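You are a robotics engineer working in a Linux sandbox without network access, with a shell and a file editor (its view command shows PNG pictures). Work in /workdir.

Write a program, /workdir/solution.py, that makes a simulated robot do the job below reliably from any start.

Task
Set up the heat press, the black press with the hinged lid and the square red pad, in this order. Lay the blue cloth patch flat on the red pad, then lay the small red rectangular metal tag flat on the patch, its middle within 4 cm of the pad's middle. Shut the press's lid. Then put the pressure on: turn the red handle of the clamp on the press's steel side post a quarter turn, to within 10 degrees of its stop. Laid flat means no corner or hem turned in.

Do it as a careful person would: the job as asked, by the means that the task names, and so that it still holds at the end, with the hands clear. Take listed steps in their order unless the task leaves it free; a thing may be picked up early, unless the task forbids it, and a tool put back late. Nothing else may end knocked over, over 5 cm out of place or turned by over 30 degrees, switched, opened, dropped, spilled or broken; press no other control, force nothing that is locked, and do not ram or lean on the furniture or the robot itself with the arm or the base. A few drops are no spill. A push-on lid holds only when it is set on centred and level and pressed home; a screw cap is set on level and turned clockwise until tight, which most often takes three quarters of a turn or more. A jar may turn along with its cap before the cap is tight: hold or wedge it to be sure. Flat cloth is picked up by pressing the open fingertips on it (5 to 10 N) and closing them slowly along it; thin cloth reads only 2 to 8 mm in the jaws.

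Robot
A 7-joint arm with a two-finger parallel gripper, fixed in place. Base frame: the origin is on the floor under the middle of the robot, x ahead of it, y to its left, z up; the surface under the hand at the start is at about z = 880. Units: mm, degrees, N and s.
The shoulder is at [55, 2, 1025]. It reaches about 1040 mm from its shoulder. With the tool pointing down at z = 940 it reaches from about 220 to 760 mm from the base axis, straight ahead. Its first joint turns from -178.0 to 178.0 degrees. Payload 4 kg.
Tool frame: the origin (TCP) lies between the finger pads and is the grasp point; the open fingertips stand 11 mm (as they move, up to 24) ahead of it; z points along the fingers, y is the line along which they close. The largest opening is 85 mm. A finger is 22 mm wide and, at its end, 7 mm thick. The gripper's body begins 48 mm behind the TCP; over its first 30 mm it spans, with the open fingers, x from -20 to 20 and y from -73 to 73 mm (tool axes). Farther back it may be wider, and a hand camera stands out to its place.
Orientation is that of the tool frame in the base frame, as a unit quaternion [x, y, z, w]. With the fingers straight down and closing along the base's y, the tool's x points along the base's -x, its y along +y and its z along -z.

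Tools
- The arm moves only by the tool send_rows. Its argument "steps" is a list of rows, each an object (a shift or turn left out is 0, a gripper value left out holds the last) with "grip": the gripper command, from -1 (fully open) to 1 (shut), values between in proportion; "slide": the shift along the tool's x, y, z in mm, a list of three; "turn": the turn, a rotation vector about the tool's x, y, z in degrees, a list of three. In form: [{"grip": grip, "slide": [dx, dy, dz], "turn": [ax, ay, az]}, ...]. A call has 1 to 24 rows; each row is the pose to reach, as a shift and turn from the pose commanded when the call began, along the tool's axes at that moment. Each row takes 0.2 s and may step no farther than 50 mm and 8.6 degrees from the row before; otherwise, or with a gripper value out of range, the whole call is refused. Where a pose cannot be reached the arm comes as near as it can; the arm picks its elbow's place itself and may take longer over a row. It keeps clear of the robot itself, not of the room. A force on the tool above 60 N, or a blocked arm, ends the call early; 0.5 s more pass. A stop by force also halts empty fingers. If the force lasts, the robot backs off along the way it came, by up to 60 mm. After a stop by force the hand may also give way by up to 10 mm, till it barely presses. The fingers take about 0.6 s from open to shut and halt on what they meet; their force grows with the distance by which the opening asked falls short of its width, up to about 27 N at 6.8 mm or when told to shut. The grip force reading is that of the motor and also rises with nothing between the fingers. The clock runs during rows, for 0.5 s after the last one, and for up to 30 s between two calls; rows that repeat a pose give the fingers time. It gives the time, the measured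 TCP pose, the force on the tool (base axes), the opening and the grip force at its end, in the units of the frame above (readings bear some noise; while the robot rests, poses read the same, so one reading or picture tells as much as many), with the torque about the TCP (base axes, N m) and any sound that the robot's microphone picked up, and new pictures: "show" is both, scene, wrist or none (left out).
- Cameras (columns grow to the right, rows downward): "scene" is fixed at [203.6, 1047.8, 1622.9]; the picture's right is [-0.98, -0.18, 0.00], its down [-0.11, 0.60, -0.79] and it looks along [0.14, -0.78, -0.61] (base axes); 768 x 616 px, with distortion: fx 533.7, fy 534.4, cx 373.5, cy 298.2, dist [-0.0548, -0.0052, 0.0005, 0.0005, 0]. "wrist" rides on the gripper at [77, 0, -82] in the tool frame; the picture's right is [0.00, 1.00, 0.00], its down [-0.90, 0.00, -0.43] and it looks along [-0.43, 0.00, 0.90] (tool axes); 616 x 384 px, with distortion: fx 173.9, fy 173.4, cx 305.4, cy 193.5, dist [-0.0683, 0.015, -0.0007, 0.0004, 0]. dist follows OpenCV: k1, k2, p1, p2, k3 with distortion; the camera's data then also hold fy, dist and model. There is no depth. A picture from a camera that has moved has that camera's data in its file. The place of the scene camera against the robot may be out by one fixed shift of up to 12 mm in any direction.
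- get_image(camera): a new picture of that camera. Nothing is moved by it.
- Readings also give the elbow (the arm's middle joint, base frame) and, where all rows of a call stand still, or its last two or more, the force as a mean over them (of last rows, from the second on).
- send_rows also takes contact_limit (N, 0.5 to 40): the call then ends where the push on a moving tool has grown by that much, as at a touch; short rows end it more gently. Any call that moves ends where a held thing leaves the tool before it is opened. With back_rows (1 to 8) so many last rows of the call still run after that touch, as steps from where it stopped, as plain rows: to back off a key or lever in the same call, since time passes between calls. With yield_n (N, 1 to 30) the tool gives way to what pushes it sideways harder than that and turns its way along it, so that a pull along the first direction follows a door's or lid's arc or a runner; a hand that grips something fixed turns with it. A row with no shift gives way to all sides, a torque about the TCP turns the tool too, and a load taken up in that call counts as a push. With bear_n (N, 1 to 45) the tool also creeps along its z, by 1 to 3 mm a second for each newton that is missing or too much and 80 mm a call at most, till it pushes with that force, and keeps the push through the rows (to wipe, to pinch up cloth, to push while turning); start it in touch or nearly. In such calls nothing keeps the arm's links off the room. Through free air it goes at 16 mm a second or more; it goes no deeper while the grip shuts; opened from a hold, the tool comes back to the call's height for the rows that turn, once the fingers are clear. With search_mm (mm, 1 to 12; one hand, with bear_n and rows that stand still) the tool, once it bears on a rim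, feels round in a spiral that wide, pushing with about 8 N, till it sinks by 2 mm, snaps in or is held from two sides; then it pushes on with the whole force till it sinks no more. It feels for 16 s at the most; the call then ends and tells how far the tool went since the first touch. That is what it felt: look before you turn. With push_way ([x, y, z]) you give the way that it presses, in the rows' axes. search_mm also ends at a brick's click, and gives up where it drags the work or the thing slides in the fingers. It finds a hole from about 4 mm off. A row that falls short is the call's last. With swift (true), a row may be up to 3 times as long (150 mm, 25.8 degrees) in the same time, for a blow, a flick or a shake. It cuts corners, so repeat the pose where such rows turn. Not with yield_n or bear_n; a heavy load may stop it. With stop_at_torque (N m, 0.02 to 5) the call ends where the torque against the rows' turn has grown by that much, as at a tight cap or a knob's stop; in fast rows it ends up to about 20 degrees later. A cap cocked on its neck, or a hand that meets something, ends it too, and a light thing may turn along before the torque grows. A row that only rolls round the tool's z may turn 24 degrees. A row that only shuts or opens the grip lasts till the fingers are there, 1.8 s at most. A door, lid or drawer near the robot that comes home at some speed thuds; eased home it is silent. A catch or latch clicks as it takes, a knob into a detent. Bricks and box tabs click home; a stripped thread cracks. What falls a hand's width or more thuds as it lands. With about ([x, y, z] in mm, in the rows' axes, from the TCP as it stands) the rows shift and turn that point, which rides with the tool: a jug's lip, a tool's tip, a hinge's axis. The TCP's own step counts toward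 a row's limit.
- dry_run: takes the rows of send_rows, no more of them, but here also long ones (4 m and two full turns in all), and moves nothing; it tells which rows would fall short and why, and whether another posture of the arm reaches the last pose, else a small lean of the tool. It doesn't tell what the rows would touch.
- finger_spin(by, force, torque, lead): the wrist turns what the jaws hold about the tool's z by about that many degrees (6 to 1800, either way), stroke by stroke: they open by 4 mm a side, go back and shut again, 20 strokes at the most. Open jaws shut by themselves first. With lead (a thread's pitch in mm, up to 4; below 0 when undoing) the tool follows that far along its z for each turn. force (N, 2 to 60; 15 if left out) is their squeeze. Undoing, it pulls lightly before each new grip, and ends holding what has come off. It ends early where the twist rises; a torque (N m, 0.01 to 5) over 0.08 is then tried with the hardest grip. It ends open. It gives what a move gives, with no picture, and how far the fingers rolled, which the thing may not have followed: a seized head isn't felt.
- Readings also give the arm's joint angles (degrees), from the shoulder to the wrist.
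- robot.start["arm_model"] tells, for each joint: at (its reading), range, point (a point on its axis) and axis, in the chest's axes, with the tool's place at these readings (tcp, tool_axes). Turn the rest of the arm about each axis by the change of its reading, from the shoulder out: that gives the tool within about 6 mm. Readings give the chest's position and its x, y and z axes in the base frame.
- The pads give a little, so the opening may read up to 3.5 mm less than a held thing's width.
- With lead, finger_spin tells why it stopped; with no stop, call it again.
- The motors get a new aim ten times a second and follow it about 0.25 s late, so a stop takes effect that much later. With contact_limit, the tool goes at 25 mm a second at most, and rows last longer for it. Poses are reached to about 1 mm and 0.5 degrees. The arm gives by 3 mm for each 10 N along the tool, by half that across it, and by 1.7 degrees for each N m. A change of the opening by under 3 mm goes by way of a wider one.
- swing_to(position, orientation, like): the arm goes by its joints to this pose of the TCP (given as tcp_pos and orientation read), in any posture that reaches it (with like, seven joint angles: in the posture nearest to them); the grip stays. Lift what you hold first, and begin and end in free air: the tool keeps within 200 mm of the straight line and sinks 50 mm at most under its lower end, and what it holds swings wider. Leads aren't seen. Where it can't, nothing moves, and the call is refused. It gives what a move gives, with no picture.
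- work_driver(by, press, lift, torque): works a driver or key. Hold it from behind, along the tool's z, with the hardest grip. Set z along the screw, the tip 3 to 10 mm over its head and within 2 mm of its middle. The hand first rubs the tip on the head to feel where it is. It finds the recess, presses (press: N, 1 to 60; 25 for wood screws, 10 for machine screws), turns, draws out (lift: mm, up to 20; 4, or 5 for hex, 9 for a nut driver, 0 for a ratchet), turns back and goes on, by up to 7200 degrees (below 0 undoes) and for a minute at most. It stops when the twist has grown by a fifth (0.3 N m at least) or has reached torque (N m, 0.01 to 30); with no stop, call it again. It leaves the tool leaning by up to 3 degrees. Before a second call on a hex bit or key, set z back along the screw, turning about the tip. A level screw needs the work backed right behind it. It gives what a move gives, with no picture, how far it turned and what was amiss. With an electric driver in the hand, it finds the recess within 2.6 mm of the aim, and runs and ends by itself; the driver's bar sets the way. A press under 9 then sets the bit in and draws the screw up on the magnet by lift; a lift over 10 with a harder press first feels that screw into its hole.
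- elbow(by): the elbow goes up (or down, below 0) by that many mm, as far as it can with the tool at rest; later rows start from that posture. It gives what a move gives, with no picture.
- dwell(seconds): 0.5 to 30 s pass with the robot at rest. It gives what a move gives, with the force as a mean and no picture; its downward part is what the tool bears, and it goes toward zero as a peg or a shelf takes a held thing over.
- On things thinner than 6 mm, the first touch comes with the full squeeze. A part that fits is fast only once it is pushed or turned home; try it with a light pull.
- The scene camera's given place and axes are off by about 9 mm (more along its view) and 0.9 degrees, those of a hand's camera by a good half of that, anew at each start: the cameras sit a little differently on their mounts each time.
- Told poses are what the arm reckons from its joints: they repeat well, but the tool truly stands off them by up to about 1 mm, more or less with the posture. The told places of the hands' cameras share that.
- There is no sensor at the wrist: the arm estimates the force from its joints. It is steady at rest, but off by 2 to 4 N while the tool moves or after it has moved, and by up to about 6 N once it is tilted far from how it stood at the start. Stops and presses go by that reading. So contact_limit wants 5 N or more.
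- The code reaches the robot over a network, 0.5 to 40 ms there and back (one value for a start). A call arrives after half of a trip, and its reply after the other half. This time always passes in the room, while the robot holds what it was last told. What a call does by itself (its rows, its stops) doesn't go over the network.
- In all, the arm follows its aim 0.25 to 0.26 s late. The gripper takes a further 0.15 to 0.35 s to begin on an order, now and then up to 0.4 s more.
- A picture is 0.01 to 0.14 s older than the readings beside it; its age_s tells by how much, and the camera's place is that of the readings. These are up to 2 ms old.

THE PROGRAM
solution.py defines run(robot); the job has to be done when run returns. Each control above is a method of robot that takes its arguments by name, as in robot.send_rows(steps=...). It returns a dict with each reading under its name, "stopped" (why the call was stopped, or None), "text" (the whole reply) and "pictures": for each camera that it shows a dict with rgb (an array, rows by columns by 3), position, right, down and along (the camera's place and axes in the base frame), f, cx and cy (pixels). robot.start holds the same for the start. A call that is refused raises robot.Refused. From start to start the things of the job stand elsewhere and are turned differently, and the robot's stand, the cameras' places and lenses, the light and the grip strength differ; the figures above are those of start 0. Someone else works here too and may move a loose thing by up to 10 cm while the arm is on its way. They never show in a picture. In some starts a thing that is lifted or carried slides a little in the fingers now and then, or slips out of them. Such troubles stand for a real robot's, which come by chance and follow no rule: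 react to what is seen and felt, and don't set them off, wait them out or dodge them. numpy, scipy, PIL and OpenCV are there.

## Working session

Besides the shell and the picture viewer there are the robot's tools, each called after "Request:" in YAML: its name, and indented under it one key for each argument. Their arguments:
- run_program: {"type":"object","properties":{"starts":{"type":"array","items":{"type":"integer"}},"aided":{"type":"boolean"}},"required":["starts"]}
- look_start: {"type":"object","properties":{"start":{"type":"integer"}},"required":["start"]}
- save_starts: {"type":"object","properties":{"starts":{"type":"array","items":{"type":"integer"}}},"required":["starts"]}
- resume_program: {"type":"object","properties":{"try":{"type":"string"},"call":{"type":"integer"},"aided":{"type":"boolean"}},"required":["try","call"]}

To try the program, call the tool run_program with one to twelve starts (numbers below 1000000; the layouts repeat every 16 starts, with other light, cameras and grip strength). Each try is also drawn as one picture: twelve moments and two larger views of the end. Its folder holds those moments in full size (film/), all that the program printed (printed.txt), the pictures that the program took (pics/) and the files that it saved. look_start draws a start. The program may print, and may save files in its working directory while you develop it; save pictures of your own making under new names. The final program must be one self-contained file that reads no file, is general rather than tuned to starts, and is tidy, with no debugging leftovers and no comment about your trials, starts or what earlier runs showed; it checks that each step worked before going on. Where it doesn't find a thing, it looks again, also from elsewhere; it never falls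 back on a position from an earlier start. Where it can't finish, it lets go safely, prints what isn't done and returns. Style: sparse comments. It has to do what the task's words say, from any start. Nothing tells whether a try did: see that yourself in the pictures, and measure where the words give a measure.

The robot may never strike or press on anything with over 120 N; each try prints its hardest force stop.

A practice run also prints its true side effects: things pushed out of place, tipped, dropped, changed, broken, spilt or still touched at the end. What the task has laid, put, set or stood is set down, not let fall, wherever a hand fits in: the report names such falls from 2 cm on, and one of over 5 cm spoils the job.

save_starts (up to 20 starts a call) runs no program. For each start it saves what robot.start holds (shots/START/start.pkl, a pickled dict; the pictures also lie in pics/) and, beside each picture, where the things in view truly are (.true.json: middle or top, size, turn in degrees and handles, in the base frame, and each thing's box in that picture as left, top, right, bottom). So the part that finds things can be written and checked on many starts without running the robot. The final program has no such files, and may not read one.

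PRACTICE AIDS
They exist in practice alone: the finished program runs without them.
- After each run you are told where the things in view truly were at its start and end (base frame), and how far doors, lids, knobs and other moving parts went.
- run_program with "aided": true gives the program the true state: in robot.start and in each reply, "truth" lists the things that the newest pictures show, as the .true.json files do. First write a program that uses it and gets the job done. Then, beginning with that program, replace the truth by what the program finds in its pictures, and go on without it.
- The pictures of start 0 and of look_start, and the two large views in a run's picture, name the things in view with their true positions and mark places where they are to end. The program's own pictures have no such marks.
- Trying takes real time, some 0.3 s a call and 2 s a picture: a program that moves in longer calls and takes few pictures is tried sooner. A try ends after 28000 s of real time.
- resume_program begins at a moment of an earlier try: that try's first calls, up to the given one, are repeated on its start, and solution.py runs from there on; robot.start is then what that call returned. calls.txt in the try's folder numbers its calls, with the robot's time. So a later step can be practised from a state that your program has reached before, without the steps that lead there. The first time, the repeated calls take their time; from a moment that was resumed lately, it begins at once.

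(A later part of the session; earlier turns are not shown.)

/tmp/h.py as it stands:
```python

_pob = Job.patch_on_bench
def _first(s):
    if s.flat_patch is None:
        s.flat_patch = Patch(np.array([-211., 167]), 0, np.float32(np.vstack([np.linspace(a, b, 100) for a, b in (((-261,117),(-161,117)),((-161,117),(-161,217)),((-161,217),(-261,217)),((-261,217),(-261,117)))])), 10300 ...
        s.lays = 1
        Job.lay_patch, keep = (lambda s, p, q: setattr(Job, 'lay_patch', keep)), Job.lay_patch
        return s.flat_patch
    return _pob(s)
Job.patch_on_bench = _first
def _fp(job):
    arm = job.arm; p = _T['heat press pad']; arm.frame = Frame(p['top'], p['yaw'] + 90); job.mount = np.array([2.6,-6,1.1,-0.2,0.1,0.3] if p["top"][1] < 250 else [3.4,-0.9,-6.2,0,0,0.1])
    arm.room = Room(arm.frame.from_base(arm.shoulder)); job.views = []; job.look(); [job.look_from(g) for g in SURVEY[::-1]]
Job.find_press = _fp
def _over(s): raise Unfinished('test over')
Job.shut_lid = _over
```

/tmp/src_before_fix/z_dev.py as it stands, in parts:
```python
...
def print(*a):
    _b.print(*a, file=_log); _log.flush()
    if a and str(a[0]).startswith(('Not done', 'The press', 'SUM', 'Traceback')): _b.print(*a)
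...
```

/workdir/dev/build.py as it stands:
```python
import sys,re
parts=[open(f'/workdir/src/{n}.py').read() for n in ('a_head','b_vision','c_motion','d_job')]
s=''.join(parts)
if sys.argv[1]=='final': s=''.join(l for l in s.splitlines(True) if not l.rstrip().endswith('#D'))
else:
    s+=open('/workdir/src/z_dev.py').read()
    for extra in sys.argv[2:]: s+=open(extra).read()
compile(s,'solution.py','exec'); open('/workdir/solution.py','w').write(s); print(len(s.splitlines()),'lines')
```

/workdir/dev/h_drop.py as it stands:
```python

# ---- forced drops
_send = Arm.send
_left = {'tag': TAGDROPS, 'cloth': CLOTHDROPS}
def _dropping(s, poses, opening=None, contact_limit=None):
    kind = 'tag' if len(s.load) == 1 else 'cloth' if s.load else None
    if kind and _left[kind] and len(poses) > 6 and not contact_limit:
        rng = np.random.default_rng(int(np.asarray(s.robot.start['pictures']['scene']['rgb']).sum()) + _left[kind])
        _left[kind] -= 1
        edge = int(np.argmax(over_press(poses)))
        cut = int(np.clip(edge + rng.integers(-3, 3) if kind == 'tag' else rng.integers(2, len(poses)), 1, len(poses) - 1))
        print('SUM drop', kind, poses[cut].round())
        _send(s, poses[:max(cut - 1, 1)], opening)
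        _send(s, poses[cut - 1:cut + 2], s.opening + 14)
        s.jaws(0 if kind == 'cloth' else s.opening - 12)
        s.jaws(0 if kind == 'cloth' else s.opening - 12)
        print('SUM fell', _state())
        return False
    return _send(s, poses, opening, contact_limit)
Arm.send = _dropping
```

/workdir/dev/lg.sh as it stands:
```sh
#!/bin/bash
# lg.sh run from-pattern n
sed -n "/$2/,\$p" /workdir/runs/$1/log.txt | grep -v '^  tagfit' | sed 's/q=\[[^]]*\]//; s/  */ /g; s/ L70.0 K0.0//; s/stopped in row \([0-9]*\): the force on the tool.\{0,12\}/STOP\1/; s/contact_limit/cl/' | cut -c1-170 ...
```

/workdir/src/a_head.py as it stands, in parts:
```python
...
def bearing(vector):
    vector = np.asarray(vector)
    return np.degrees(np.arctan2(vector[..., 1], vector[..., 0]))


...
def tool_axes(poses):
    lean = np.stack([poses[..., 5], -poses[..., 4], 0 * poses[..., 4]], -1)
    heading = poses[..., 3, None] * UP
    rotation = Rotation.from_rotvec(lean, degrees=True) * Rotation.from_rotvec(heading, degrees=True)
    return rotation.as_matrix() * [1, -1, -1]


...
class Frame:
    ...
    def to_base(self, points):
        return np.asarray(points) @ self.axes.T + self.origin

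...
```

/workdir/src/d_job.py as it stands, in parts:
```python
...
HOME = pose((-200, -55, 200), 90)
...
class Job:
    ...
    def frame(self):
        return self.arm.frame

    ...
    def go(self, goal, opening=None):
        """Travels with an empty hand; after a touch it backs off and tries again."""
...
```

Request:
resume_program:
  try: "024_start22"
  call: 140
  aided: true

```text
start 22: the program ran to its end; ended at 274 s after 26 calls; force stops 0; side effects: heatpress was pushed out of place; picture: runs/026_start22/film.png
truly, at the start (base frame, mm): blue cloth patch middle [324.0, 397.0, 883.0], its own corners [[274.0, 451.0, 883.0], [274.0, 352.0, 886.0], [372.0, 344.0, 884.0], [372.0, 443.0, 885.0]], 100% lying open; heat press pad top [535.0, 230.0, 952.0], turned -90.0 degrees; red aluminium tag middle [551.0, 490.0, 881.0], turned -87.0 degrees; heat press lid middle [630.0, 230.0, 1102.0], turned to 70.0 degrees (shut 0.0, open 70.0); heat press clamp lever middle [476.0, 69.0, 1014.0], turned to 0.0 degrees (shut 0.0, open 90.0); heat press clamp sleeve middle [480.0, 114.0, 1024.0], slid to -0.0 (shut 0.0, open 10.0); scrap granulator lid middle [574.0, -160.0, 1106.0], turned to -0.0 degrees (shut 0.0, open 100.0); swarf brush middle [450.0, 30.0, 897.0], turned -90.0 degrees; scrap granulator front roller middle [567.0, -160.0, 1033.0], turned to -0.0 degrees (shut 0.0, open 360.0); red failed print middle [340.0, -125.0, 893.0], turned -88.0 degrees; heat press power switch middle [417.0, 145.0, 915.0], turned to -0.0 degrees (shut 0.0, open 24.0); scrap granulator rear roller middle [592.0, -160.0, 1033.0], turned to -0.0 degrees (shut 0.0, open 360.0); yellow failed print middle [340.0, -175.0, 893.0], turned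 -87.0 degrees; failed prints tray middle [340.0, -200.0, 889.0], turned -90.0 degrees; green failed print middle [340.0, -225.0, 893.0], turned -91.0 degrees; heat press heat dial middle [412.0, 210.0, 917.0], turned to 0.0 degrees (shut 0.0, open 240.0)
truly, at the end (base frame, mm): blue cloth patch middle [591.0, 164.0, 955.0], its own corners [[561.0, 231.0, 955.0], [529.0, 137.0, 958.0], [620.0, 98.0, 956.0], [652.0, 191.0, 957.0]], 100% lying open; heat press pad top [596.0, 171.0, 952.0], turned -107.0 degrees; red aluminium tag middle [598.0, 165.0, 958.0], turned -61.0 degrees; heat press lid middle [676.0, 146.0, 1098.0], turned to 64.9 degrees (shut 0.0, open 70.0); heat press clamp lever middle [490.0, 35.0, 1014.0], turned to 3.6 degrees (shut 0.0, open 90.0); heat press clamp sleeve middle [509.0, 75.0, 1024.0], slid to -0.0 (shut 0.0, open 10.0); heat press power switch middle [458.0, 123.0, 915.0], turned to -0.0 degrees (shut 0.0, open 24.0); heat press heat dial middle [472.0, 187.0, 917.0], turned to 0.0 degrees (shut 0.0, open 240.0); heat press middle [619.0, 161.0, 967.0], turned -107.0 degrees; swarf brush middle [450.0, 30.0, 897.0], turned -90.0 degrees; heat press plug middle [808.0, 180.0, 980.0], turned -90.0 degrees; white cloth patch middle [324.0, 267.0, 883.0], its own corners [[274.0, 321.0, 884.0], [274.0, 222.0, 883.0], [372.0, 214.0, 883.0], [373.0, 313.0, 883.0]], 100% lying open; scrap granulator lid middle [574.0, -160.0, 1106.0], turned to -0.0 degrees (shut 0.0, open 100.0); scrap granulator rear roller middle [592.0, -160.0, 1033.0], turned to -0.0 degrees (shut 0.0, open 360.0); scrap granulator flake box middle [571.0, -160.0, 915.0], slid to 0.0 (shut 0.0, open 100.0); fourteen millimetre spanner middle [803.0, 150.0, 1313.0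], turned -90.0 degrees
truly, parts that move: heat press lid turns from 0 (shut) to 70 (open) degrees: 70 at the start, 64.9 to 70 on the way, 64.9 at the end; heat press clamp lever turns from 0 (shut) to 90 (open) degrees: 0 at the start, 0 to 3.6 on the way, 3.6 at the end; heat press clamp sleeve slides from 0 (shut) to 10 (open) mm: -0 at the start, -0 to -0 on the way, -0 at the end; scrap granulator lid turns from 0 (shut) to 100 (open) degrees: -0 at the start, -0 to -0 on the way, -0 at the end; scrap granulator front roller turns from 0 (shut) to 360 (open) degrees: -0 at the start, -0 to -0 on the way, -0 at the end; heat press power switch turns from 0 (shut) to 24 (open) degrees: -0 at the start, -0 to -0 on the way, -0 at the end; scrap granulator rear roller turns from 0 (shut) to 360 (open) degrees: -0 at the start, -0 to -0 on the way, -0 at the end; heat press heat dial turns from 0 (shut) to 240 (open) degrees: 0 at the start, 0 to 0 on the way, 0 at the end
SUM tag err [0.  4.3 2. ] 0.0
Not done: shut the lid; turn the clamp (test over).
SUM end C[-2,-8,3]1.0 T[3,-5,6]y-44t0 L64.9 K3.6 cpu 4
```

Request:
resume_program:
  try: "019_start30"
  call: 43
  aided: true

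```text
start 30: the program ran to its end; ended at 140 s after 30 calls; force stops 0; side effects: none; picture: runs/027_start30/film.png
truly, at the start (base frame, mm): blue cloth patch middle [324.0, 447.0, 883.0], its own corners [[274.0, 501.0, 883.0], [274.0, 402.0, 886.0], [372.0, 394.0, 884.0], [372.0, 493.0, 885.0]], 100% lying open; heat press pad top [535.0, 280.0, 952.0], turned -90.0 degrees; red aluminium tag middle [522.0, 470.0, 881.0], turned -106.0 degrees; heat press lid middle [630.0, 280.0, 1102.0], turned to 70.0 degrees (shut 0.0, open 70.0); heat press clamp lever middle [476.0, 119.0, 1014.0], turned to 0.0 degrees (shut 0.0, open 90.0); heat press clamp sleeve middle [480.0, 164.0, 1024.0], slid to -0.0 (shut 0.0, open 10.0); scrap granulator lid middle [574.0, -110.0, 1106.0], turned to -0.0 degrees (shut 0.0, open 100.0); red failed print middle [340.0, -75.0, 893.0], turned -88.0 degrees; swarf brush middle [450.0, 80.0, 897.0], turned -90.0 degrees; yellow failed print middle [340.0, -125.0, 893.0], turned -87.0 degrees; failed prints tray middle [340.0, -150.0, 889.0], turned -90.0 degrees; heat press power switch middle [417.0, 195.0, 915.0], turned to -0.0 degrees (shut 0.0, open 24.0); green failed print middle [340.0, -175.0, 893.0], turned -91.0 degrees; scrap granulator flake box middle [571.0, -110.0, 915.0], slid to 0.0 (shut 0.0, open 100.0); white failed print middle [340.0, -225.0, 893.0], turned -96.0 degrees; heat press heat dial middle [412.0, 260.0, 917.0], turned to 0.0 degrees (shut 0.0, open 240.0)
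truly, at the end (base frame, mm): blue cloth patch middle [529.0, 280.0, 955.0], its own corners [[478.0, 333.0, 955.0], [480.0, 234.0, 957.0], [579.0, 228.0, 955.0], [576.0, 327.0, 957.0]], 100% lying open; heat press pad top [535.0, 280.0, 952.0], turned -90.0 degrees; red aluminium tag middle [537.0, 278.0, 958.0], turned 120.0 degrees; heat press lid middle [630.0, 280.0, 1102.0], turned to 69.9 degrees (shut 0.0, open 70.0); heat press clamp lever middle [476.0, 119.0, 1014.0], turned to 0.0 degrees (shut 0.0, open 90.0); heat press clamp sleeve middle [480.0, 164.0, 1024.0], slid to -0.0 (shut 0.0, open 10.0); heat press heat dial middle [412.0, 260.0, 917.0], turned to 0.0 degrees (shut 0.0, open 240.0); heat press power switch middle [417.0, 195.0, 915.0], turned to -0.0 degrees (shut 0.0, open 24.0); heat press middle [560.0, 277.0, 967.0], turned -90.0 degrees; swarf brush middle [450.0, 80.0, 897.0], turned -90.0 degrees; white cloth patch middle [324.0, 317.0, 883.0], its own corners [[274.0, 371.0, 884.0], [274.0, 272.0, 883.0], [372.0, 264.0, 883.0], [373.0, 363.0, 883.0]], 100% lying open; scrap granulator lid middle [574.0, -110.0, 1106.0], turned to -0.0 degrees (shut 0.0, open 100.0); red failed print middle [340.0, -75.0, 893.0], turned -88.0 degrees; scrap granulator flake box middle [571.0, -110.0, 915.0], slid to 0.0 (shut 0.0, open 100.0); badge press lever middle [536.0, 610.0, 1146.0], turned to -0.0 degrees (shut 0.0, open 80.0); fourteen millimetre spanner middle [803.0, 200.0, 1313.0], turned -90.0 degrees
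truly, parts that move: heat press lid turns from 0 (shut) to 70 (open) degrees: 70 at the start, 69.9 to 70 on the way, 69.9 at the end; heat press clamp lever turns from 0 (shut) to 90 (open) degrees: 0 at the start, 0 to 0 on the way, 0 at the end; heat press clamp sleeve slides from 0 (shut) to 10 (open) mm: -0 at the start, -0 to -0 on the way, -0 at the end; scrap granulator lid turns from 0 (shut) to 100 (open) degrees: -0 at the start, -0 to -0 on the way, -0 at the end; heat press power switch turns from 0 (shut) to 24 (open) degrees: -0 at the start, -0 to -0 on the way, -0 at the end; scrap granulator flake box slides from 0 (shut) to 100 (open) mm: 0 at the start, 0 to 0 on the way, 0 at the end; heat press heat dial turns from 0 (shut) to 240 (open) degrees: 0 at the start, 0 to 0 on the way, 0 at the end; badge press lever turns from 0 (shut) to 80 (open) degrees: -0 at the start, -0 to -0 on the way, -0 at the end
SUM tag err [-0.5 -1.7 -1. ] -2.0
Not done: shut the lid; turn the clamp (test over).
SUM end C[-6,0,3]1.0 T[2,-2,6]y120t0 L69.9 K0.0 cpu 2
```

```bash
cd /workdir && grep -v 'tagfit' runs/026_start22/log.txt | sed 's/  */ /g' | cut -c1-210 | head -24
```

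```text
[1] pic wrist C[-2,-8,3]1.0 T[-68,74,1]y-68t0 L64.9 K3.6
travel [-135. 55. 150. -90. 10. 0.] 32 gap,spare [37, 64]
[2] send_24 t=236 p=[ 497 245 1120] F=[1 0 1] o=42.1 q=[ 55 20 37 73 -12 80 -75] ['stops so far: 2'] 
[3] send_8 t=238 p=[ 483 262 1102] F=[ 0 -1 0] o=42.1 q=[ 66 24 47 73 -11 82 -129] ['stops so far: 2'] 
[4] pic wrist 
travel [-135. 0. 115. 0. 28. 0.] 15 gap,spare [84, 85]
[5] send_15 t=242 p=[ 466 211 1068] F=[ 0 -1 1] o=42.1 q=[ 72 10 34 99 20 58 -64] ['stops so far: 2'] 
[6] pic wrist 
travel [-135. -55. 150. 90. 10. 0.] 15 gap,spare [74, 140]
[7] send_15 t=245 p=[ 451 158 1101] F=[ 1 -1 0] o=42.1 q=[46 9 24 88 3 76 50] ['stops so far: 2'] 
[8] pic wrist 
travel [-50. -52. 80. 90. 15. 0.] 4 gap,spare [31, 157]
[9] send_4 t=248 p=[ 533 137 1033] F=[ 0 -1 -1] o=42.1 q=[43 18 28 91 -1 60 57] ['stops so far: 2'] 
[10] pic wrist 
 patch [-0.5 -6.8] 10657.125 [136.9 147.8] ref 10300 [134. 145.]
 patch [-0.5 -6.8] 10657.125 [136.9 147.8] ref 10300 [134. 145.]
 grasp 3.1 0.7 [-69. 76. 28. 113. 7. -17.] -19 44.0 (array([22.3]), array([68.7]))
travel [-80. 102. 108. 113. 7. -17.] 6 gap,spare [58, 17]
[11] send_6 t=252 p=[ 550 290 1059] F=[ 0 -2 0] o=44.5 q=[ 45 47 20 36 3 106 67] ['stops so far: 2'] 
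[12] pic wrist 
SUM tag err [0. 4.3 2. ] 0.0
[13] send_5 t=254 p=[553 267 989] F=[ 0 -1 1] o=44.5 q=[46 45 22 54 2 91 66] ['stops so far: 2'] 
[14] pic wrist 
 still 24 24 24
```

View /workdir/runs/026_start22/film.png

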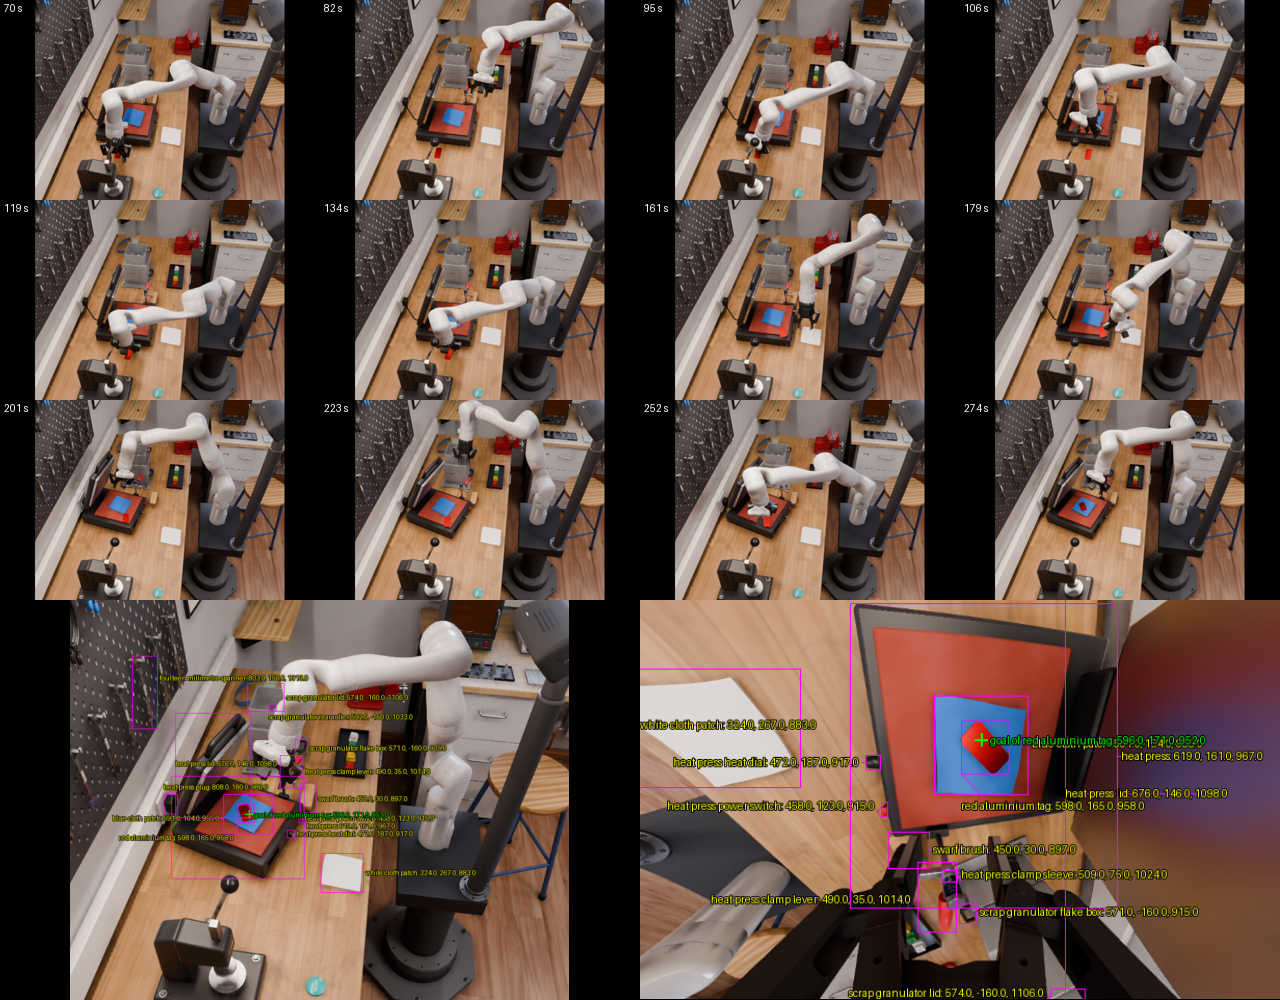

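```bash
cd /workdir && cat > dev/h_twist.py <<'E'

_lap0 = Job.look_at_pad
_tw = [1]
def _twist(s):
    if _tw[0]:
        _tw[0] = 0; arm = s.arm; s.go(HOME); place = s.frame.to_base(HOME[:3]); out = float(bearing(place - arm.shoulder))
        arm.reading = s.robot.swing_to(position=place.tolist(), orientation=Rotation.from_matrix(s.frame.axes @ tool_axes(HOME)).as_quat().tolist(), like=[out + 110, -38, 70, 95, 48, 98, 12])
        print('SUM twisted', np.round(arm.reading['joint angles']))
    return _lap0(s)
Job.look_at_pad = _twist
E
sed 's/TAGDROPS/2/; s/CLOTHDROPS/0/' dev/h_drop.py > /tmp/h.py; python3 dev/build.py dev /tmp/h.py dev/h_twist.py
```

```text
1126 lines
```

Request:
run_program:
  starts: [20,23,28,45]
  aided: true

```text
start 20: the program ran to its end; ended at 217 s after 122 calls; force stops 0; side effects: none; picture: runs/028_start20/film.png
truly, at the start (base frame, mm): blue cloth patch middle [324.0, 397.0, 883.0], its own corners [[274.0, 451.0, 883.0], [274.0, 352.0, 886.0], [372.0, 344.0, 884.0], [372.0, 443.0, 885.0]], 100% lying open; heat press pad top [535.0, 230.0, 952.0], turned -90.0 degrees; red aluminium tag middle [307.0, 558.0, 881.0], turned 96.0 degrees; heat press lid middle [630.0, 230.0, 1102.0], turned to 70.0 degrees (shut 0.0, open 70.0); heat press clamp lever middle [476.0, 69.0, 1014.0], turned to 0.0 degrees (shut 0.0, open 90.0); swarf brush middle [450.0, 30.0, 897.0], turned -90.0 degrees; scrap granulator lid middle [574.0, -160.0, 1106.0], turned to -0.0 degrees (shut 0.0, open 100.0); scrap granulator front roller middle [567.0, -160.0, 1033.0], turned to -0.0 degrees (shut 0.0, open 360.0); red failed print middle [340.0, -125.0, 893.0], turned -88.0 degrees; heat press power switch middle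 [417.0, 145.0, 915.0], turned to -0.0 degrees (shut 0.0, open 24.0); scrap granulator rear roller middle [592.0, -160.0, 1033.0], turned to -0.0 degrees (shut 0.0, open 360.0); yellow failed print middle [340.0, -175.0, 893.0], turned -87.0 degrees; heat press heat dial middle [412.0, 210.0, 917.0], turned to 0.0 degrees (shut 0.0, open 240.0); failed prints tray middle [340.0, -200.0, 889.0], turned -90.0 degrees; green failed print middle [340.0, -225.0, 893.0], turned -91.0 degrees; scrap granulator flake box middle [571.0, -160.0, 915.0], slid to 0.0 (shut 0.0, open 100.0)
truly, at the end (base frame, mm): heat press pad top [535.0, 230.0, 952.0], turned -90.0 degrees; heat press lid middle [542.0, 230.0, 976.0], turned to 0.8 degrees (shut 0.0, open 70.0); heat press clamp lever middle [435.0, 118.0, 1020.0], turned to 90.0 degrees (shut 0.0, open 90.0); heat press power switch middle [417.0, 145.0, 915.0], turned to -0.0 degrees (shut 0.0, open 24.0); heat press heat dial middle [412.0, 210.0, 917.0], turned to 0.0 degrees (shut 0.0, open 240.0); swarf brush middle [450.0, 30.0, 897.0], turned -90.0 degrees; heat press middle [560.0, 227.0, 967.0], turned -90.0 degrees; white cloth patch middle [324.0, 267.0, 883.0], its own corners [[274.0, 321.0, 884.0], [274.0, 222.0, 883.0], [372.0, 214.0, 883.0], [373.0, 313.0, 883.0]], 100% lying open; scrap granulator lid middle [574.0, -160.0, 1106.0], turned to -0.0 degrees (shut 0.0, open 100.0); scrap granulator front roller middle [567.0, -160.0, 1033.0], turned to -0.0 degrees (shut 0.0, open 360.0); red failed print middle [340.0, -125.0, 893.0], turned -88.0 degrees; scrap granulator rear roller middle [592.0, -160.0, 1033.0], turned to -0.0 degrees (shut 0.0, open 360.0); yellow failed print middle [340.0, -175.0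, 893.0], turned -87.0 degrees; scrap granulator flake box middle [571.0, -160.0, 915.0], slid to 0.0 (shut 0.0, open 100.0); failed prints tray middle [340.0, -200.0, 889.0], turned -90.0 degrees; green failed print middle [340.0, -225.0, 893.0], turned -91.0 degrees
truly, parts that move: heat press lid turns from 0 (shut) to 70 (open) degrees: 70 at the start, 0.8 to 70 on the way, 0.8 at the end; heat press clamp lever turns from 0 (shut) to 90 (open) degrees: 0 at the start, 0 to 90 on the way, 90 at the end; scrap granulator lid turns from 0 (shut) to 100 (open) degrees: -0 at the start, -0 to -0 on the way, -0 at the end; scrap granulator front roller turns from 0 (shut) to 360 (open) degrees: -0 at the start, -0 to -0 on the way, -0 at the end; heat press power switch turns from 0 (shut) to 24 (open) degrees: -0 at the start, -0 to -0 on the way, -0 at the end; scrap granulator rear roller turns from 0 (shut) to 360 (open) degrees: -0 at the start, -0 to -0 on the way, -0 at the end; heat press heat dial turns from 0 (shut) to 240 (open) degrees: 0 at the start, 0 to 0 on the way, 0 at the end; scrap granulator flake box slides from 0 (shut) to 100 (open) mm: 0 at the start, 0 to 0 on the way, 0 at the end
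SUM frame err [-0.8  1.  -3.3] 0.09 mount [ 2.1 -1.1  7.5 -0.1  0.1 -0.6]
SUM twisted [146. -33.  68.  88.  32. 104.  16.]
SUM tag err [-2.5 -0.3 -3.3] 0.1
SUM drop tag [-148.  144.   50.  180.   19.   -0.]
SUM fell C[-8,-1,3]1.0 T[-162,145,-71]y108t0 L70.0 K0.0
SUM tag err [-1.4  1.4 -3.3] 0.1
SUM drop tag [-97.  87.  54. 119.   9. -16.]
SUM fell C[-8,-1,3]1.0 T[-246,128,-71]y4t0 L70.0 K0.0
SUM tag err [-1.8 -0.5 -3.3] 0.1
SUM tag err [-2.4  0.5 -3.3] 0.1
The press is set up.
SUM end C[-8,-1,1]1.0 T[3,-1,2]y-30t1 L0.8 K90.0 cpu 12

start 23: the program ran to its end; ended at 227 s after 119 calls; force stops 0; side effects: none; picture: runs/028_start23/film.png
truly, at the start (base frame, mm): blue cloth patch middle [274.0, 397.0, 883.0], its own corners [[224.0, 451.0, 883.0], [224.0, 352.0, 886.0], [322.0, 344.0, 884.0], [322.0, 443.0, 885.0]], 100% lying open; heat press pad top [485.0, 230.0, 952.0], turned -90.0 degrees; red aluminium tag middle [428.0, 456.0, 881.0], turned -53.0 degrees; heat press lid middle [580.0, 230.0, 1102.0], turned to 70.0 degrees (shut 0.0, open 70.0); heat press clamp lever middle [426.0, 69.0, 1014.0], turned to 0.0 degrees (shut 0.0, open 90.0); heat press clamp sleeve middle [430.0, 114.0, 1024.0], slid to -0.0 (shut 0.0, open 10.0); scrap granulator lid middle [524.0, -160.0, 1106.0], turned to -0.0 degrees (shut 0.0, open 100.0); scrap granulator front roller middle [517.0, -160.0, 1033.0], turned to -0.0 degrees (shut 0.0, open 360.0); swarf brush middle [400.0, 30.0, 897.0], turned -90.0 degrees; scrap granulator rear roller middle [542.0, -160.0, 1033.0], turned to -0.0 degrees (shut 0.0, open 360.0); heat press power switch middle [367.0, 145.0, 915.0], turned to -0.0 degrees (shut 0.0, open 24.0); red failed print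 middle [290.0, -125.0, 893.0], turned -88.0 degrees; yellow failed print middle [290.0, -175.0, 893.0], turned -87.0 degrees; scrap granulator flake box middle [521.0, -160.0, 915.0], slid to 0.0 (shut 0.0, open 100.0); heat press heat dial middle [362.0, 210.0, 917.0], turned to 0.0 degrees (shut 0.0, open 240.0); failed prints tray middle [290.0, -200.0, 889.0], turned -90.0 degrees
truly, at the end (base frame, mm): heat press pad top [485.0, 230.0, 952.0], turned -90.0 degrees; heat press lid middle [492.0, 230.0, 976.0], turned to 0.7 degrees (shut 0.0, open 70.0); heat press clamp lever middle [385.0, 118.0, 1020.0], turned to 90.0 degrees (shut 0.0, open 90.0); heat press power switch middle [367.0, 145.0, 915.0], turned to -0.0 degrees (shut 0.0, open 24.0); heat press heat dial middle [362.0, 210.0, 917.0], turned to 0.0 degrees (shut 0.0, open 240.0); swarf brush middle [400.0, 30.0, 897.0], turned -90.0 degrees; heat press middle [510.0, 227.0, 967.0], turned -90.0 degrees; white cloth patch middle [274.0, 267.0, 883.0], its own corners [[224.0, 321.0, 884.0], [224.0, 222.0, 883.0], [322.0, 214.0, 883.0], [322.0, 313.0, 883.0]], 100% lying open; scrap granulator lid middle [524.0, -160.0, 1106.0], turned to -0.0 degrees (shut 0.0, open 100.0); scrap granulator front roller middle [517.0, -160.0, 1033.0], turned to -0.0 degrees (shut 0.0, open 360.0); red failed print middle [290.0, -125.0, 893.0], turned -88.0 degrees; scrap granulator rear roller middle [542.0, -160.0, 1033.0], turned to -0.0 degrees (shut 0.0, open 360.0); yellow failed print middle [290.0, -175.0, 893.0], turned -87.0 degrees; scrap granulator flake box middle [521.0, -160.0, 915.0], slid to 0.0 (shut 0.0, open 100.0); failed prints tray middle [290.0, -200.0, 889.0], turned -90.0 degrees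; green failed print middle [290.0, -225.0, 893.0], turned -91.0 degrees
truly, parts that move: heat press lid turns from 0 (shut) to 70 (open) degrees: 70 at the start, 0.7 to 70 on the way, 0.7 at the end; heat press clamp lever turns from 0 (shut) to 90 (open) degrees: 0 at the start, 0 to 90 on the way, 90 at the end; heat press clamp sleeve slides from 0 (shut) to 10 (open) mm: -0 at the start, -0 to -0 on the way, -0 at the end; scrap granulator lid turns from 0 (shut) to 100 (open) degrees: -0 at the start, -0 to -0 on the way, -0 at the end; scrap granulator front roller turns from 0 (shut) to 360 (open) degrees: -0 at the start, -0 to -0 on the way, -0 at the end; scrap granulator rear roller turns from 0 (shut) to 360 (open) degrees: -0 at the start, -0 to -0 on the way, -0 at the end; heat press power switch turns from 0 (shut) to 24 (open) degrees: -0 at the start, -0 to -0 on the way, -0 at the end; scrap granulator flake box slides from 0 (shut) to 100 (open) mm: 0 at the start, 0 to 0 on the way, 0 at the end
SUM frame err [ 0.1  0.1 -1. ] -0.03 mount [ 0.8 -4.7  3.8  0.   0.1  0.3]
SUM twisted [141. -31.  60.  92.  27. 103.  12.]
SUM tag err [ 1.3 -1.1 -1. ] -0.0
SUM drop tag [-101.  160.   53.  -98.    2.   10.]
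SUM fell C[-34,-2,3]1.0 T[-105,182,-71]y-77t0 L70.0 K0.0
SUM tag err [-0.2  1.9 -1. ] -0.0
SUM drop tag [-103.   87.   53.  105.    4.  -14.]
SUM fell C[-34,-2,3]1.0 T[-236,113,-71]y-174t0 L70.0 K0.0
SUM tag err [-0.2  0.9 -1. ] -0.0
The press is set up.
SUM end C[-34,-2,2]1.0 T[-25,-4,3]y-165t1 L0.7 K90.0 cpu 10

start 28: the program ran to its end; ended at 206 s after 117 calls; force stops 0; side effects: none; picture: runs/028_start28/film.png
truly, at the start (base frame, mm): blue cloth patch middle [274.0, 397.0, 883.0], its own corners [[224.0, 451.0, 883.0], [224.0, 352.0, 886.0], [322.0, 344.0, 884.0], [322.0, 443.0, 885.0]], 100% lying open; heat press pad top [485.0, 230.0, 952.0], turned -90.0 degrees; red aluminium tag middle [329.0, 511.0, 881.0], turned -67.0 degrees; heat press lid middle [580.0, 230.0, 1102.0], turned to 70.0 degrees (shut 0.0, open 70.0); heat press clamp lever middle [426.0, 69.0, 1014.0], turned to 0.0 degrees (shut 0.0, open 90.0); heat press clamp sleeve middle [430.0, 114.0, 1024.0], slid to -0.0 (shut 0.0, open 10.0); scrap granulator lid middle [524.0, -160.0, 1106.0], turned to -0.0 degrees (shut 0.0, open 100.0); swarf brush middle [400.0, 30.0, 897.0], turned -90.0 degrees; scrap granulator front roller middle [517.0, -160.0, 1033.0], turned to -0.0 degrees (shut 0.0, open 360.0); scrap granulator rear roller middle [542.0, -160.0, 1033.0], turned to -0.0 degrees (shut 0.0, open 360.0); heat press power switch middle [367.0, 145.0, 915.0], turned to -0.0 degrees (shut 0.0, open 24.0); red failed print middle [290.0, -125.0, 893.0], turned -88.0 degrees; heat press heat dial middle [362.0, 210.0, 917.0], turned to 0.0 degrees (shut 0.0, open 240.0); scrap granulator flake box middle [521.0, -160.0, 915.0], slid to 0.0 (shut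 0.0, open 100.0); yellow failed print middle [290.0, -175.0, 893.0], turned -87.0 degrees; failed prints tray middle [290.0, -200.0, 889.0], turned -90.0 degrees
truly, at the end (base frame, mm): heat press pad top [485.0, 230.0, 952.0], turned -90.0 degrees; heat press lid middle [492.0, 230.0, 976.0], turned to 0.9 degrees (shut 0.0, open 70.0); heat press clamp lever middle [385.0, 118.0, 1020.0], turned to 90.0 degrees (shut 0.0, open 90.0); heat press power switch middle [367.0, 145.0, 915.0], turned to -0.0 degrees (shut 0.0, open 24.0); heat press heat dial middle [362.0, 210.0, 917.0], turned to 0.0 degrees (shut 0.0, open 240.0); swarf brush middle [400.0, 30.0, 897.0], turned -90.0 degrees; heat press middle [510.0, 227.0, 967.0], turned -90.0 degrees; white cloth patch middle [274.0, 267.0, 883.0], its own corners [[224.0, 321.0, 884.0], [224.0, 222.0, 883.0], [322.0, 214.0, 883.0], [323.0, 313.0, 883.0]], 100% lying open; scrap granulator lid middle [524.0, -160.0, 1106.0], turned to -0.0 degrees (shut 0.0, open 100.0); red failed print middle [290.0, -125.0, 893.0], turned -88.0 degrees; scrap granulator rear roller middle [542.0, -160.0, 1033.0], turned to -0.0 degrees (shut 0.0, open 360.0); yellow failed print middle [290.0, -175.0, 893.0], turned -87.0 degrees; scrap granulator flake box middle [521.0, -160.0, 915.0], slid to 0.0 (shut 0.0, open 100.0); failed prints tray middle [290.0, -200.0, 889.0], turned -90.0 degrees; green failed print middle [290.0, -225.0, 893.0], turned -91.0 degrees; heat press plug middle [758.0, 180.0, 980.0], turned -90.0 degrees
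truly, parts that move: heat press lid turns from 0 (shut) to 70 (open) degrees: 70 at the start, 0.9 to 70 on the way, 0.9 at the end; heat press clamp lever turns from 0 (shut) to 90 (open) degrees: 0 at the start, 0 to 90 on the way, 90 at the end; heat press clamp sleeve slides from 0 (shut) to 10 (open) mm: -0 at the start, -0 to -0 on the way, -0 at the end; scrap granulator lid turns from 0 (shut) to 100 (open) degrees: -0 at the start, -0 to -0 on the way, -0 at the end; scrap granulator front roller turns from 0 (shut) to 360 (open) degrees: -0 at the start, -0 to -0 on the way, -0 at the end; scrap granulator rear roller turns from 0 (shut) to 360 (open) degrees: -0 at the start, -0 to -0 on the way, -0 at the end; heat press power switch turns from 0 (shut) to 24 (open) degrees: -0 at the start, -0 to -0 on the way, -0 at the end; heat press heat dial turns from 0 (shut) to 240 (open) degrees: 0 at the start, 0 to 0 on the way, 0 at the end
SUM frame err [ 0.9 -0.7 -2.3] -0.02 mount [-1.2  2.   6.1  0.   0.6 -0.2]
SUM twisted [141. -31.  60.  93.  28. 103.  11.]
SUM tag err [ 0.1  0.2 -2.3] -0.0
SUM drop tag [-38. 135.  55. 135.  13. -13.]
SUM fell C[-4,0,3]1.0 T[-31,160,-71]y-78t0 L70.0 K0.0
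SUM tag err [ 0.4  0.  -2.3] -0.0
SUM tag err [-0.2 -1.  -2.3] -0.0
SUM drop tag [-37. 135.  51. 180.  19.  -0.]
SUM fell C[-4,0,3]1.0 T[-39,151,-71]y-91t0 L69.9 K0.0
SUM tag err [ 1.   0.9 -2.3] -0.0
The press is set up.
SUM end C[-3,0,1]1.0 T[3,-1,2]y-46t1 L0.9 K90.0 cpu 12

start 45: the program ran to its end; ended at 90 s after 45 calls; force stops 0; side effects: none; picture: runs/028_start45/film.png
truly, at the start (base frame, mm): blue cloth patch middle [510.0, -19.0, 883.0], its own corners [[513.0, 55.0, 883.0], [443.0, -15.0, 886.0], [506.0, -91.0, 884.0], [577.0, -21.0, 885.0]], 100% lying open; heat press pad top [541.0, -286.0, 952.0], turned -135.0 degrees; red aluminium tag middle [751.0, 72.0, 881.0], turned -37.0 degrees; heat press lid middle [608.0, -354.0, 1102.0], turned to 70.0 degrees (shut 0.0, open 70.0); heat press clamp lever middle [386.0, -358.0, 1014.0], turned to 0.0 degrees (shut 0.0, open 90.0); white cloth patch middle [418.0, -111.0, 883.0], its own corners [[421.0, -37.0, 884.0], [350.0, -107.0, 883.0], [414.0, -183.0, 883.0], [485.0, -113.0, 883.0]], 100% lying open; heat press heat dial middle [440.0, -214.0, 917.0], turned to 0.0 degrees (shut 0.0, open 240.0); heat press power switch middle [397.0, -263.0, 915.0], turned to -0.0 degrees (shut 0.0, open 24.0); heat press clamp sleeve middle [420.0, -330.0, 1024.0], slid to -0.0 (shut 0.0, open 10.0); teal button badge middle [658.0, 92.0, 883.0], turned -135.0 degrees; badge press lever middle [775.0, -54.0, 1146.0], turned to -0.0 degrees (shut 0.0, open 80.0); yellow button badge middle [700.0, 134.0, 883.0], turned -135.0 degrees; heat press middle [557.0, -306.0, 967.0], turned -135.0 degrees; badge press ram middle [806.0, -28.0, 1036.0], slid to -0.0 (shut 0.0, open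 43.0)
truly, at the end (base frame, mm): blue cloth patch middle [535.0, -286.0, 955.0], its own corners [[540.0, -213.0, 955.0], [468.0, -281.0, 958.0], [530.0, -358.0, 956.0], [602.0, -290.0, 957.0]], 100% lying open; heat press pad top [541.0, -286.0, 952.0], turned -135.0 degrees; red aluminium tag middle [733.0, 62.0, 881.0], turned -42.0 degrees; heat press lid middle [608.0, -354.0, 1102.0], turned to 70.0 degrees (shut 0.0, open 70.0); heat press clamp lever middle [386.0, -358.0, 1014.0], turned to 0.0 degrees (shut 0.0, open 90.0); teal button badge middle [658.0, 92.0, 883.0], turned -135.0 degrees; yellow button badge middle [700.0, 134.0, 883.0], turned -135.0 degrees; red button badge middle [742.0, 177.0, 883.0], turned -135.0 degrees; badge press ram middle [806.0, -28.0, 1036.0], slid to -0.0 (shut 0.0, open 43.0); badge press lever middle [775.0, -54.0, 1146.0], turned to -0.0 degrees (shut 0.0, open 80.0); black idler pulley middle [863.0, 297.0, 887.0], turned -135.0 degrees; white cloth patch middle [418.0, -111.0, 883.0], its own corners [[421.0, -37.0, 884.0], [350.0, -107.0, 883.0], [414.0, -183.0, 883.0], [485.0, -113.0, 883.0]], 100% lying open; arbor press ram middle [1004.0, 170.0, 1058.0], slid to -0.0 (shut 0.0, open 43.0); arbor press lever middle [973.0, 144.0, 1146.0], turned to -0.0 degrees (shut 0.0, open 80.0); heat press heat dial middle [440.0, -214.0, 917.0], turned to 0.0 degrees (shut 0.0, open 240.0); heat press middle [557.0, -306.0, 967.0], turned -135.0 degrees
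truly, parts that move: heat press lid turns from 0 (shut) to 70 (open) degrees: 70 at the start, 70 to 70 on the way, 70 at the end; heat press clamp lever turns from 0 (shut) to 90 (open) degrees: 0 at the start, 0 to 0 on the way, 0 at the end; heat press heat dial turns from 0 (shut) to 240 (open) degrees: 0 at the start, 0 to 0 on the way, 0 at the end; heat press power switch turns from 0 (shut) to 24 (open) degrees: -0 at the start, -0 to -0 on the way, -0 at the end; heat press clamp sleeve slides from 0 (shut) to 10 (open) mm: -0 at the start, -0 to -0 on the way, -0 at the end; badge press lever turns from 0 (shut) to 80 (open) degrees: -0 at the start, -0 to -0 on the way, -0 at the end; badge press ram slides from 0 (shut) to 43 (open) mm: -0 at the start, -0 to -0 on the way, -0 at the end; scrap granulator lid turns from 0 (shut) to 100 (open) degrees: -0 at the start, -0 to -0 on the way, -0 at the end
SUM frame err [ 0.3 -0.5 -4.9] -0.29 mount [-3.6 -0.6 -7.1 -0.4 -0.3 -0.3]
SUM twisted [ 92. -40.  68.  84.  39. 109.  30.]
SUM tag err [ 0.2  0.2 -4.9] -0.3
SUM drop tag [-132.  128.   58.  183.   24.    1.]
Not done: lay the patch and the tag; shut the lid; turn the clamp (row 1 steps farther than a row can; nothing moved).
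SUM end C[-4,-4,3]1.0 T[-110,381,-71]y3t0 L70.0 K0.0 cpu 5
```

```bash
cd /workdir && dev/lg.sh 028_start45 'SUM tag err' 30 | cut -c1-190; echo ======; dev/lg.sh 028_start23 'touch' 42 | grep -v 'pic wrist $' | sed 's/ T\[.*//' | cut -c1-120
```

```text
SUM tag err [ 0.2 0.2 -4.9] -0.3
[35] send_6 t=76 p=[749 73 910] F=[-1 0 2] o=44.4 
[36] pic wrist 
 still 24 24 24
[37] send_11 {'cl': 5.0} t=78 p=[749 74 905] F=[ 0 -1 2] o=44.4 STOP7
 touch [-0.2 0.2 3.7 -0.1 -0.3 -0.1]
[38] send_1 t=79 p=[749 74 905] F=[ 0 -1 4] o=44.4 
[39] send_3 t=81 p=[749 73 906] F=[ 0 -1 4] o=29.7 
[40] send_3 t=82 p=[749 74 935] F=[ 0 0 -1] o=29.7 C[-4,-4,3]1.0 T[-105,400,-43]y8t0
travel [ -2. -0. 58. 180. 24. -0.] 24 gap,spare [26, 18]
 stations [[-110, 401, -12, 188, 24, 3], [-165, 160, -12, 184, 24, 2], [-165, 160, 58, 184, 24, 2], [-2, 0, 58, 180, 24, 0]]
SUM drop tag [-132. 128. 58. 183. 24. 1.]
[41] send_14 t=83 p=[710 48 935] F=[0 1 0] o=18.4 stopped in row 4: the held thing left the tool; th C[-4,-4,3]1.0 T[-110,380,-71]y3t0
[42] send_15 {'cl': 6} t=86 p=[710 50 908] F=[-1 0 1] o=18.4 STOP9
[43] send_3 t=87 p=[710 50 908] F=[0 0 0] o=45.3 C[-4,-4,3]1.0 T[-110,381,-71]y3t0
[44] send_3 {'cl': 20} t=90 p=[695 60 949] F=[ 0 1 -2] o=45.3 
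Not done: lay the patch and the tag; shut the lid; turn the clamp (row 1 steps farther than a row can; nothing moved).
SUM end C[-4,-4,3]1.0 T[-110,381,-71]y3t0 cpu 5
======
 touch [ 0.8 0.2 1.8 0.1 -0.1 0.1]
[20] send_14 {'bear_n': 7} t=39 p=[245 399 908] F=[0 0 7] o=3.9 C[-220,168,-67]0.88
[21] send_7 t=42 p=[270 398 994] F=[ 0 -2 1] o=3.9 C[-217,167,-6]0.23
travel [-28. 0. 122. 90. 25. 0.] 14 gap,spare [43, 115]
[22] send_14 t=46 p=[ 457 229 1072] F=[0 0 0] o=3.7 C[-16,-2,74]0.35
[23] send_3 t=47 p=[ 497 231 1036] F=[0 0 0] o=3.7 C[31,-1,41]0.42
[24] send_12 t=50 p=[464 231 994] F=[ 0 -1 1] o=3.7 C[-1,-2,9]0.84
[25] send_3 t=51 p=[464 231 994] F=[ 0 -1 0] o=69.9 C[-2,-2,8]0.87
[26] send_3 {'cl': 20} t=54 p=[ 462 231 1039] F=[ 0 -3 -1] o=69.9 
travel [-200. -55. 200. 90. 0. 0.] 6 gap,spare [52, 76]
[27] send_6 t=56 p=[ 285 175 1152] F=[2 0 0] o=69.9 
[28] swing0 t=61 p=[ 285 175 1151] F=[-1 -3 0] o=69.9 
SUM twisted [141. -31. 60. 92. 27. 103. 12.]
travel [-50. -52. 80. 90. 15. 0.] 6 gap,spare [31, 99]
[29] send_6 t=63 p=[ 435 178 1030] F=[-1 -2 0] o=69.9 
 patch [ 2.7 -3. ] 8953.5 [122.6 139.5] ref 10409.00154876709 [135.2 145.9]
[31] dwell0 t=73 p=[ 435 178 1030] F=[-1 -1 -1] o=69.9 
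 patch [ 2.6 -3. ] 8938.5 [122.5 139.2] ref 10409.00154876709 [135.2 145.9]
 drag [-21. -1. 25. 120. 11. -11.] [-30. 0. 0.] (array([19.3, 19.3]), array([192.2, 195.7]))
travel [-200. -55. 200. 90. 0. 0.] 6 gap,spare [40, 76]
[33] send_6 t=76 p=[ 285 176 1150] F=[ 0 -2 0] o=69.9 
[34] swing0 t=81 p=[ 285 175 1150] F=[-1 -1 2] o=69.9 
travel [-21. -1. 100. 120. 11. -11.] 6 gap,spare [37, 91]
[35] send_6 t=83 p=[ 464 230 1051] F=[ 1 -2 0] o=0.0 
[36] send_3 {'cl': 12} t=86 p=[464 230 988] F=[-1 -2 1] o=0.0 C[-4,-1,3]1.0
[37] send_12 {'cl': 6} t=88 p=[464 230 980] F=[-1 -1 1] o=0.0 STOP7
[38] send_7 {'cl': 18} t=90 p=[435 229 980] F=[ 2 -2 4] o=0.0 C[-33,-2,3]1.0
[39] send_2 t=91 p=[434 229 998] F=[-1 0 -1] o=0.0 C[-34,-2,3]1.0
[40] send_3 t=93 p=[434 229 998] F=[ 0 0 -1] o=70.8 
[41] send_3 {'cl': 20} t=95 p=[ 426 238 1043] F=[ 0 -1 -1] o=70.8 
travel [-50. -52. 80. 90. 15. 0.] 6 gap,spare [31, 163]
[42] send_6 t=97 p=[ 435 178 1030] F=[-1 0 2] o=70.8 
 patch [-32.8 -2.1] 10586.125 [137.2 147.6] ref 10409.00154876709 [135.2 145.9]
 patch [-32.8 -2.1] 10586.125 [137.2 147.6] ref 10409.00154876709 [135.2 145.9]
[44] pic scene 
travel [-51. 136. 78. 90. 0. 0.] 6 gap,spare [54, 112]
[45] send_6 t=100 p=[ 434 366 1031] F=[ 0 -2 1] o=70.8 
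 grasp 3.9 1.7 [-58. 228. -46. -53. -8. 11.] -14 44.0 (array([20.]), array([121.1]))
```

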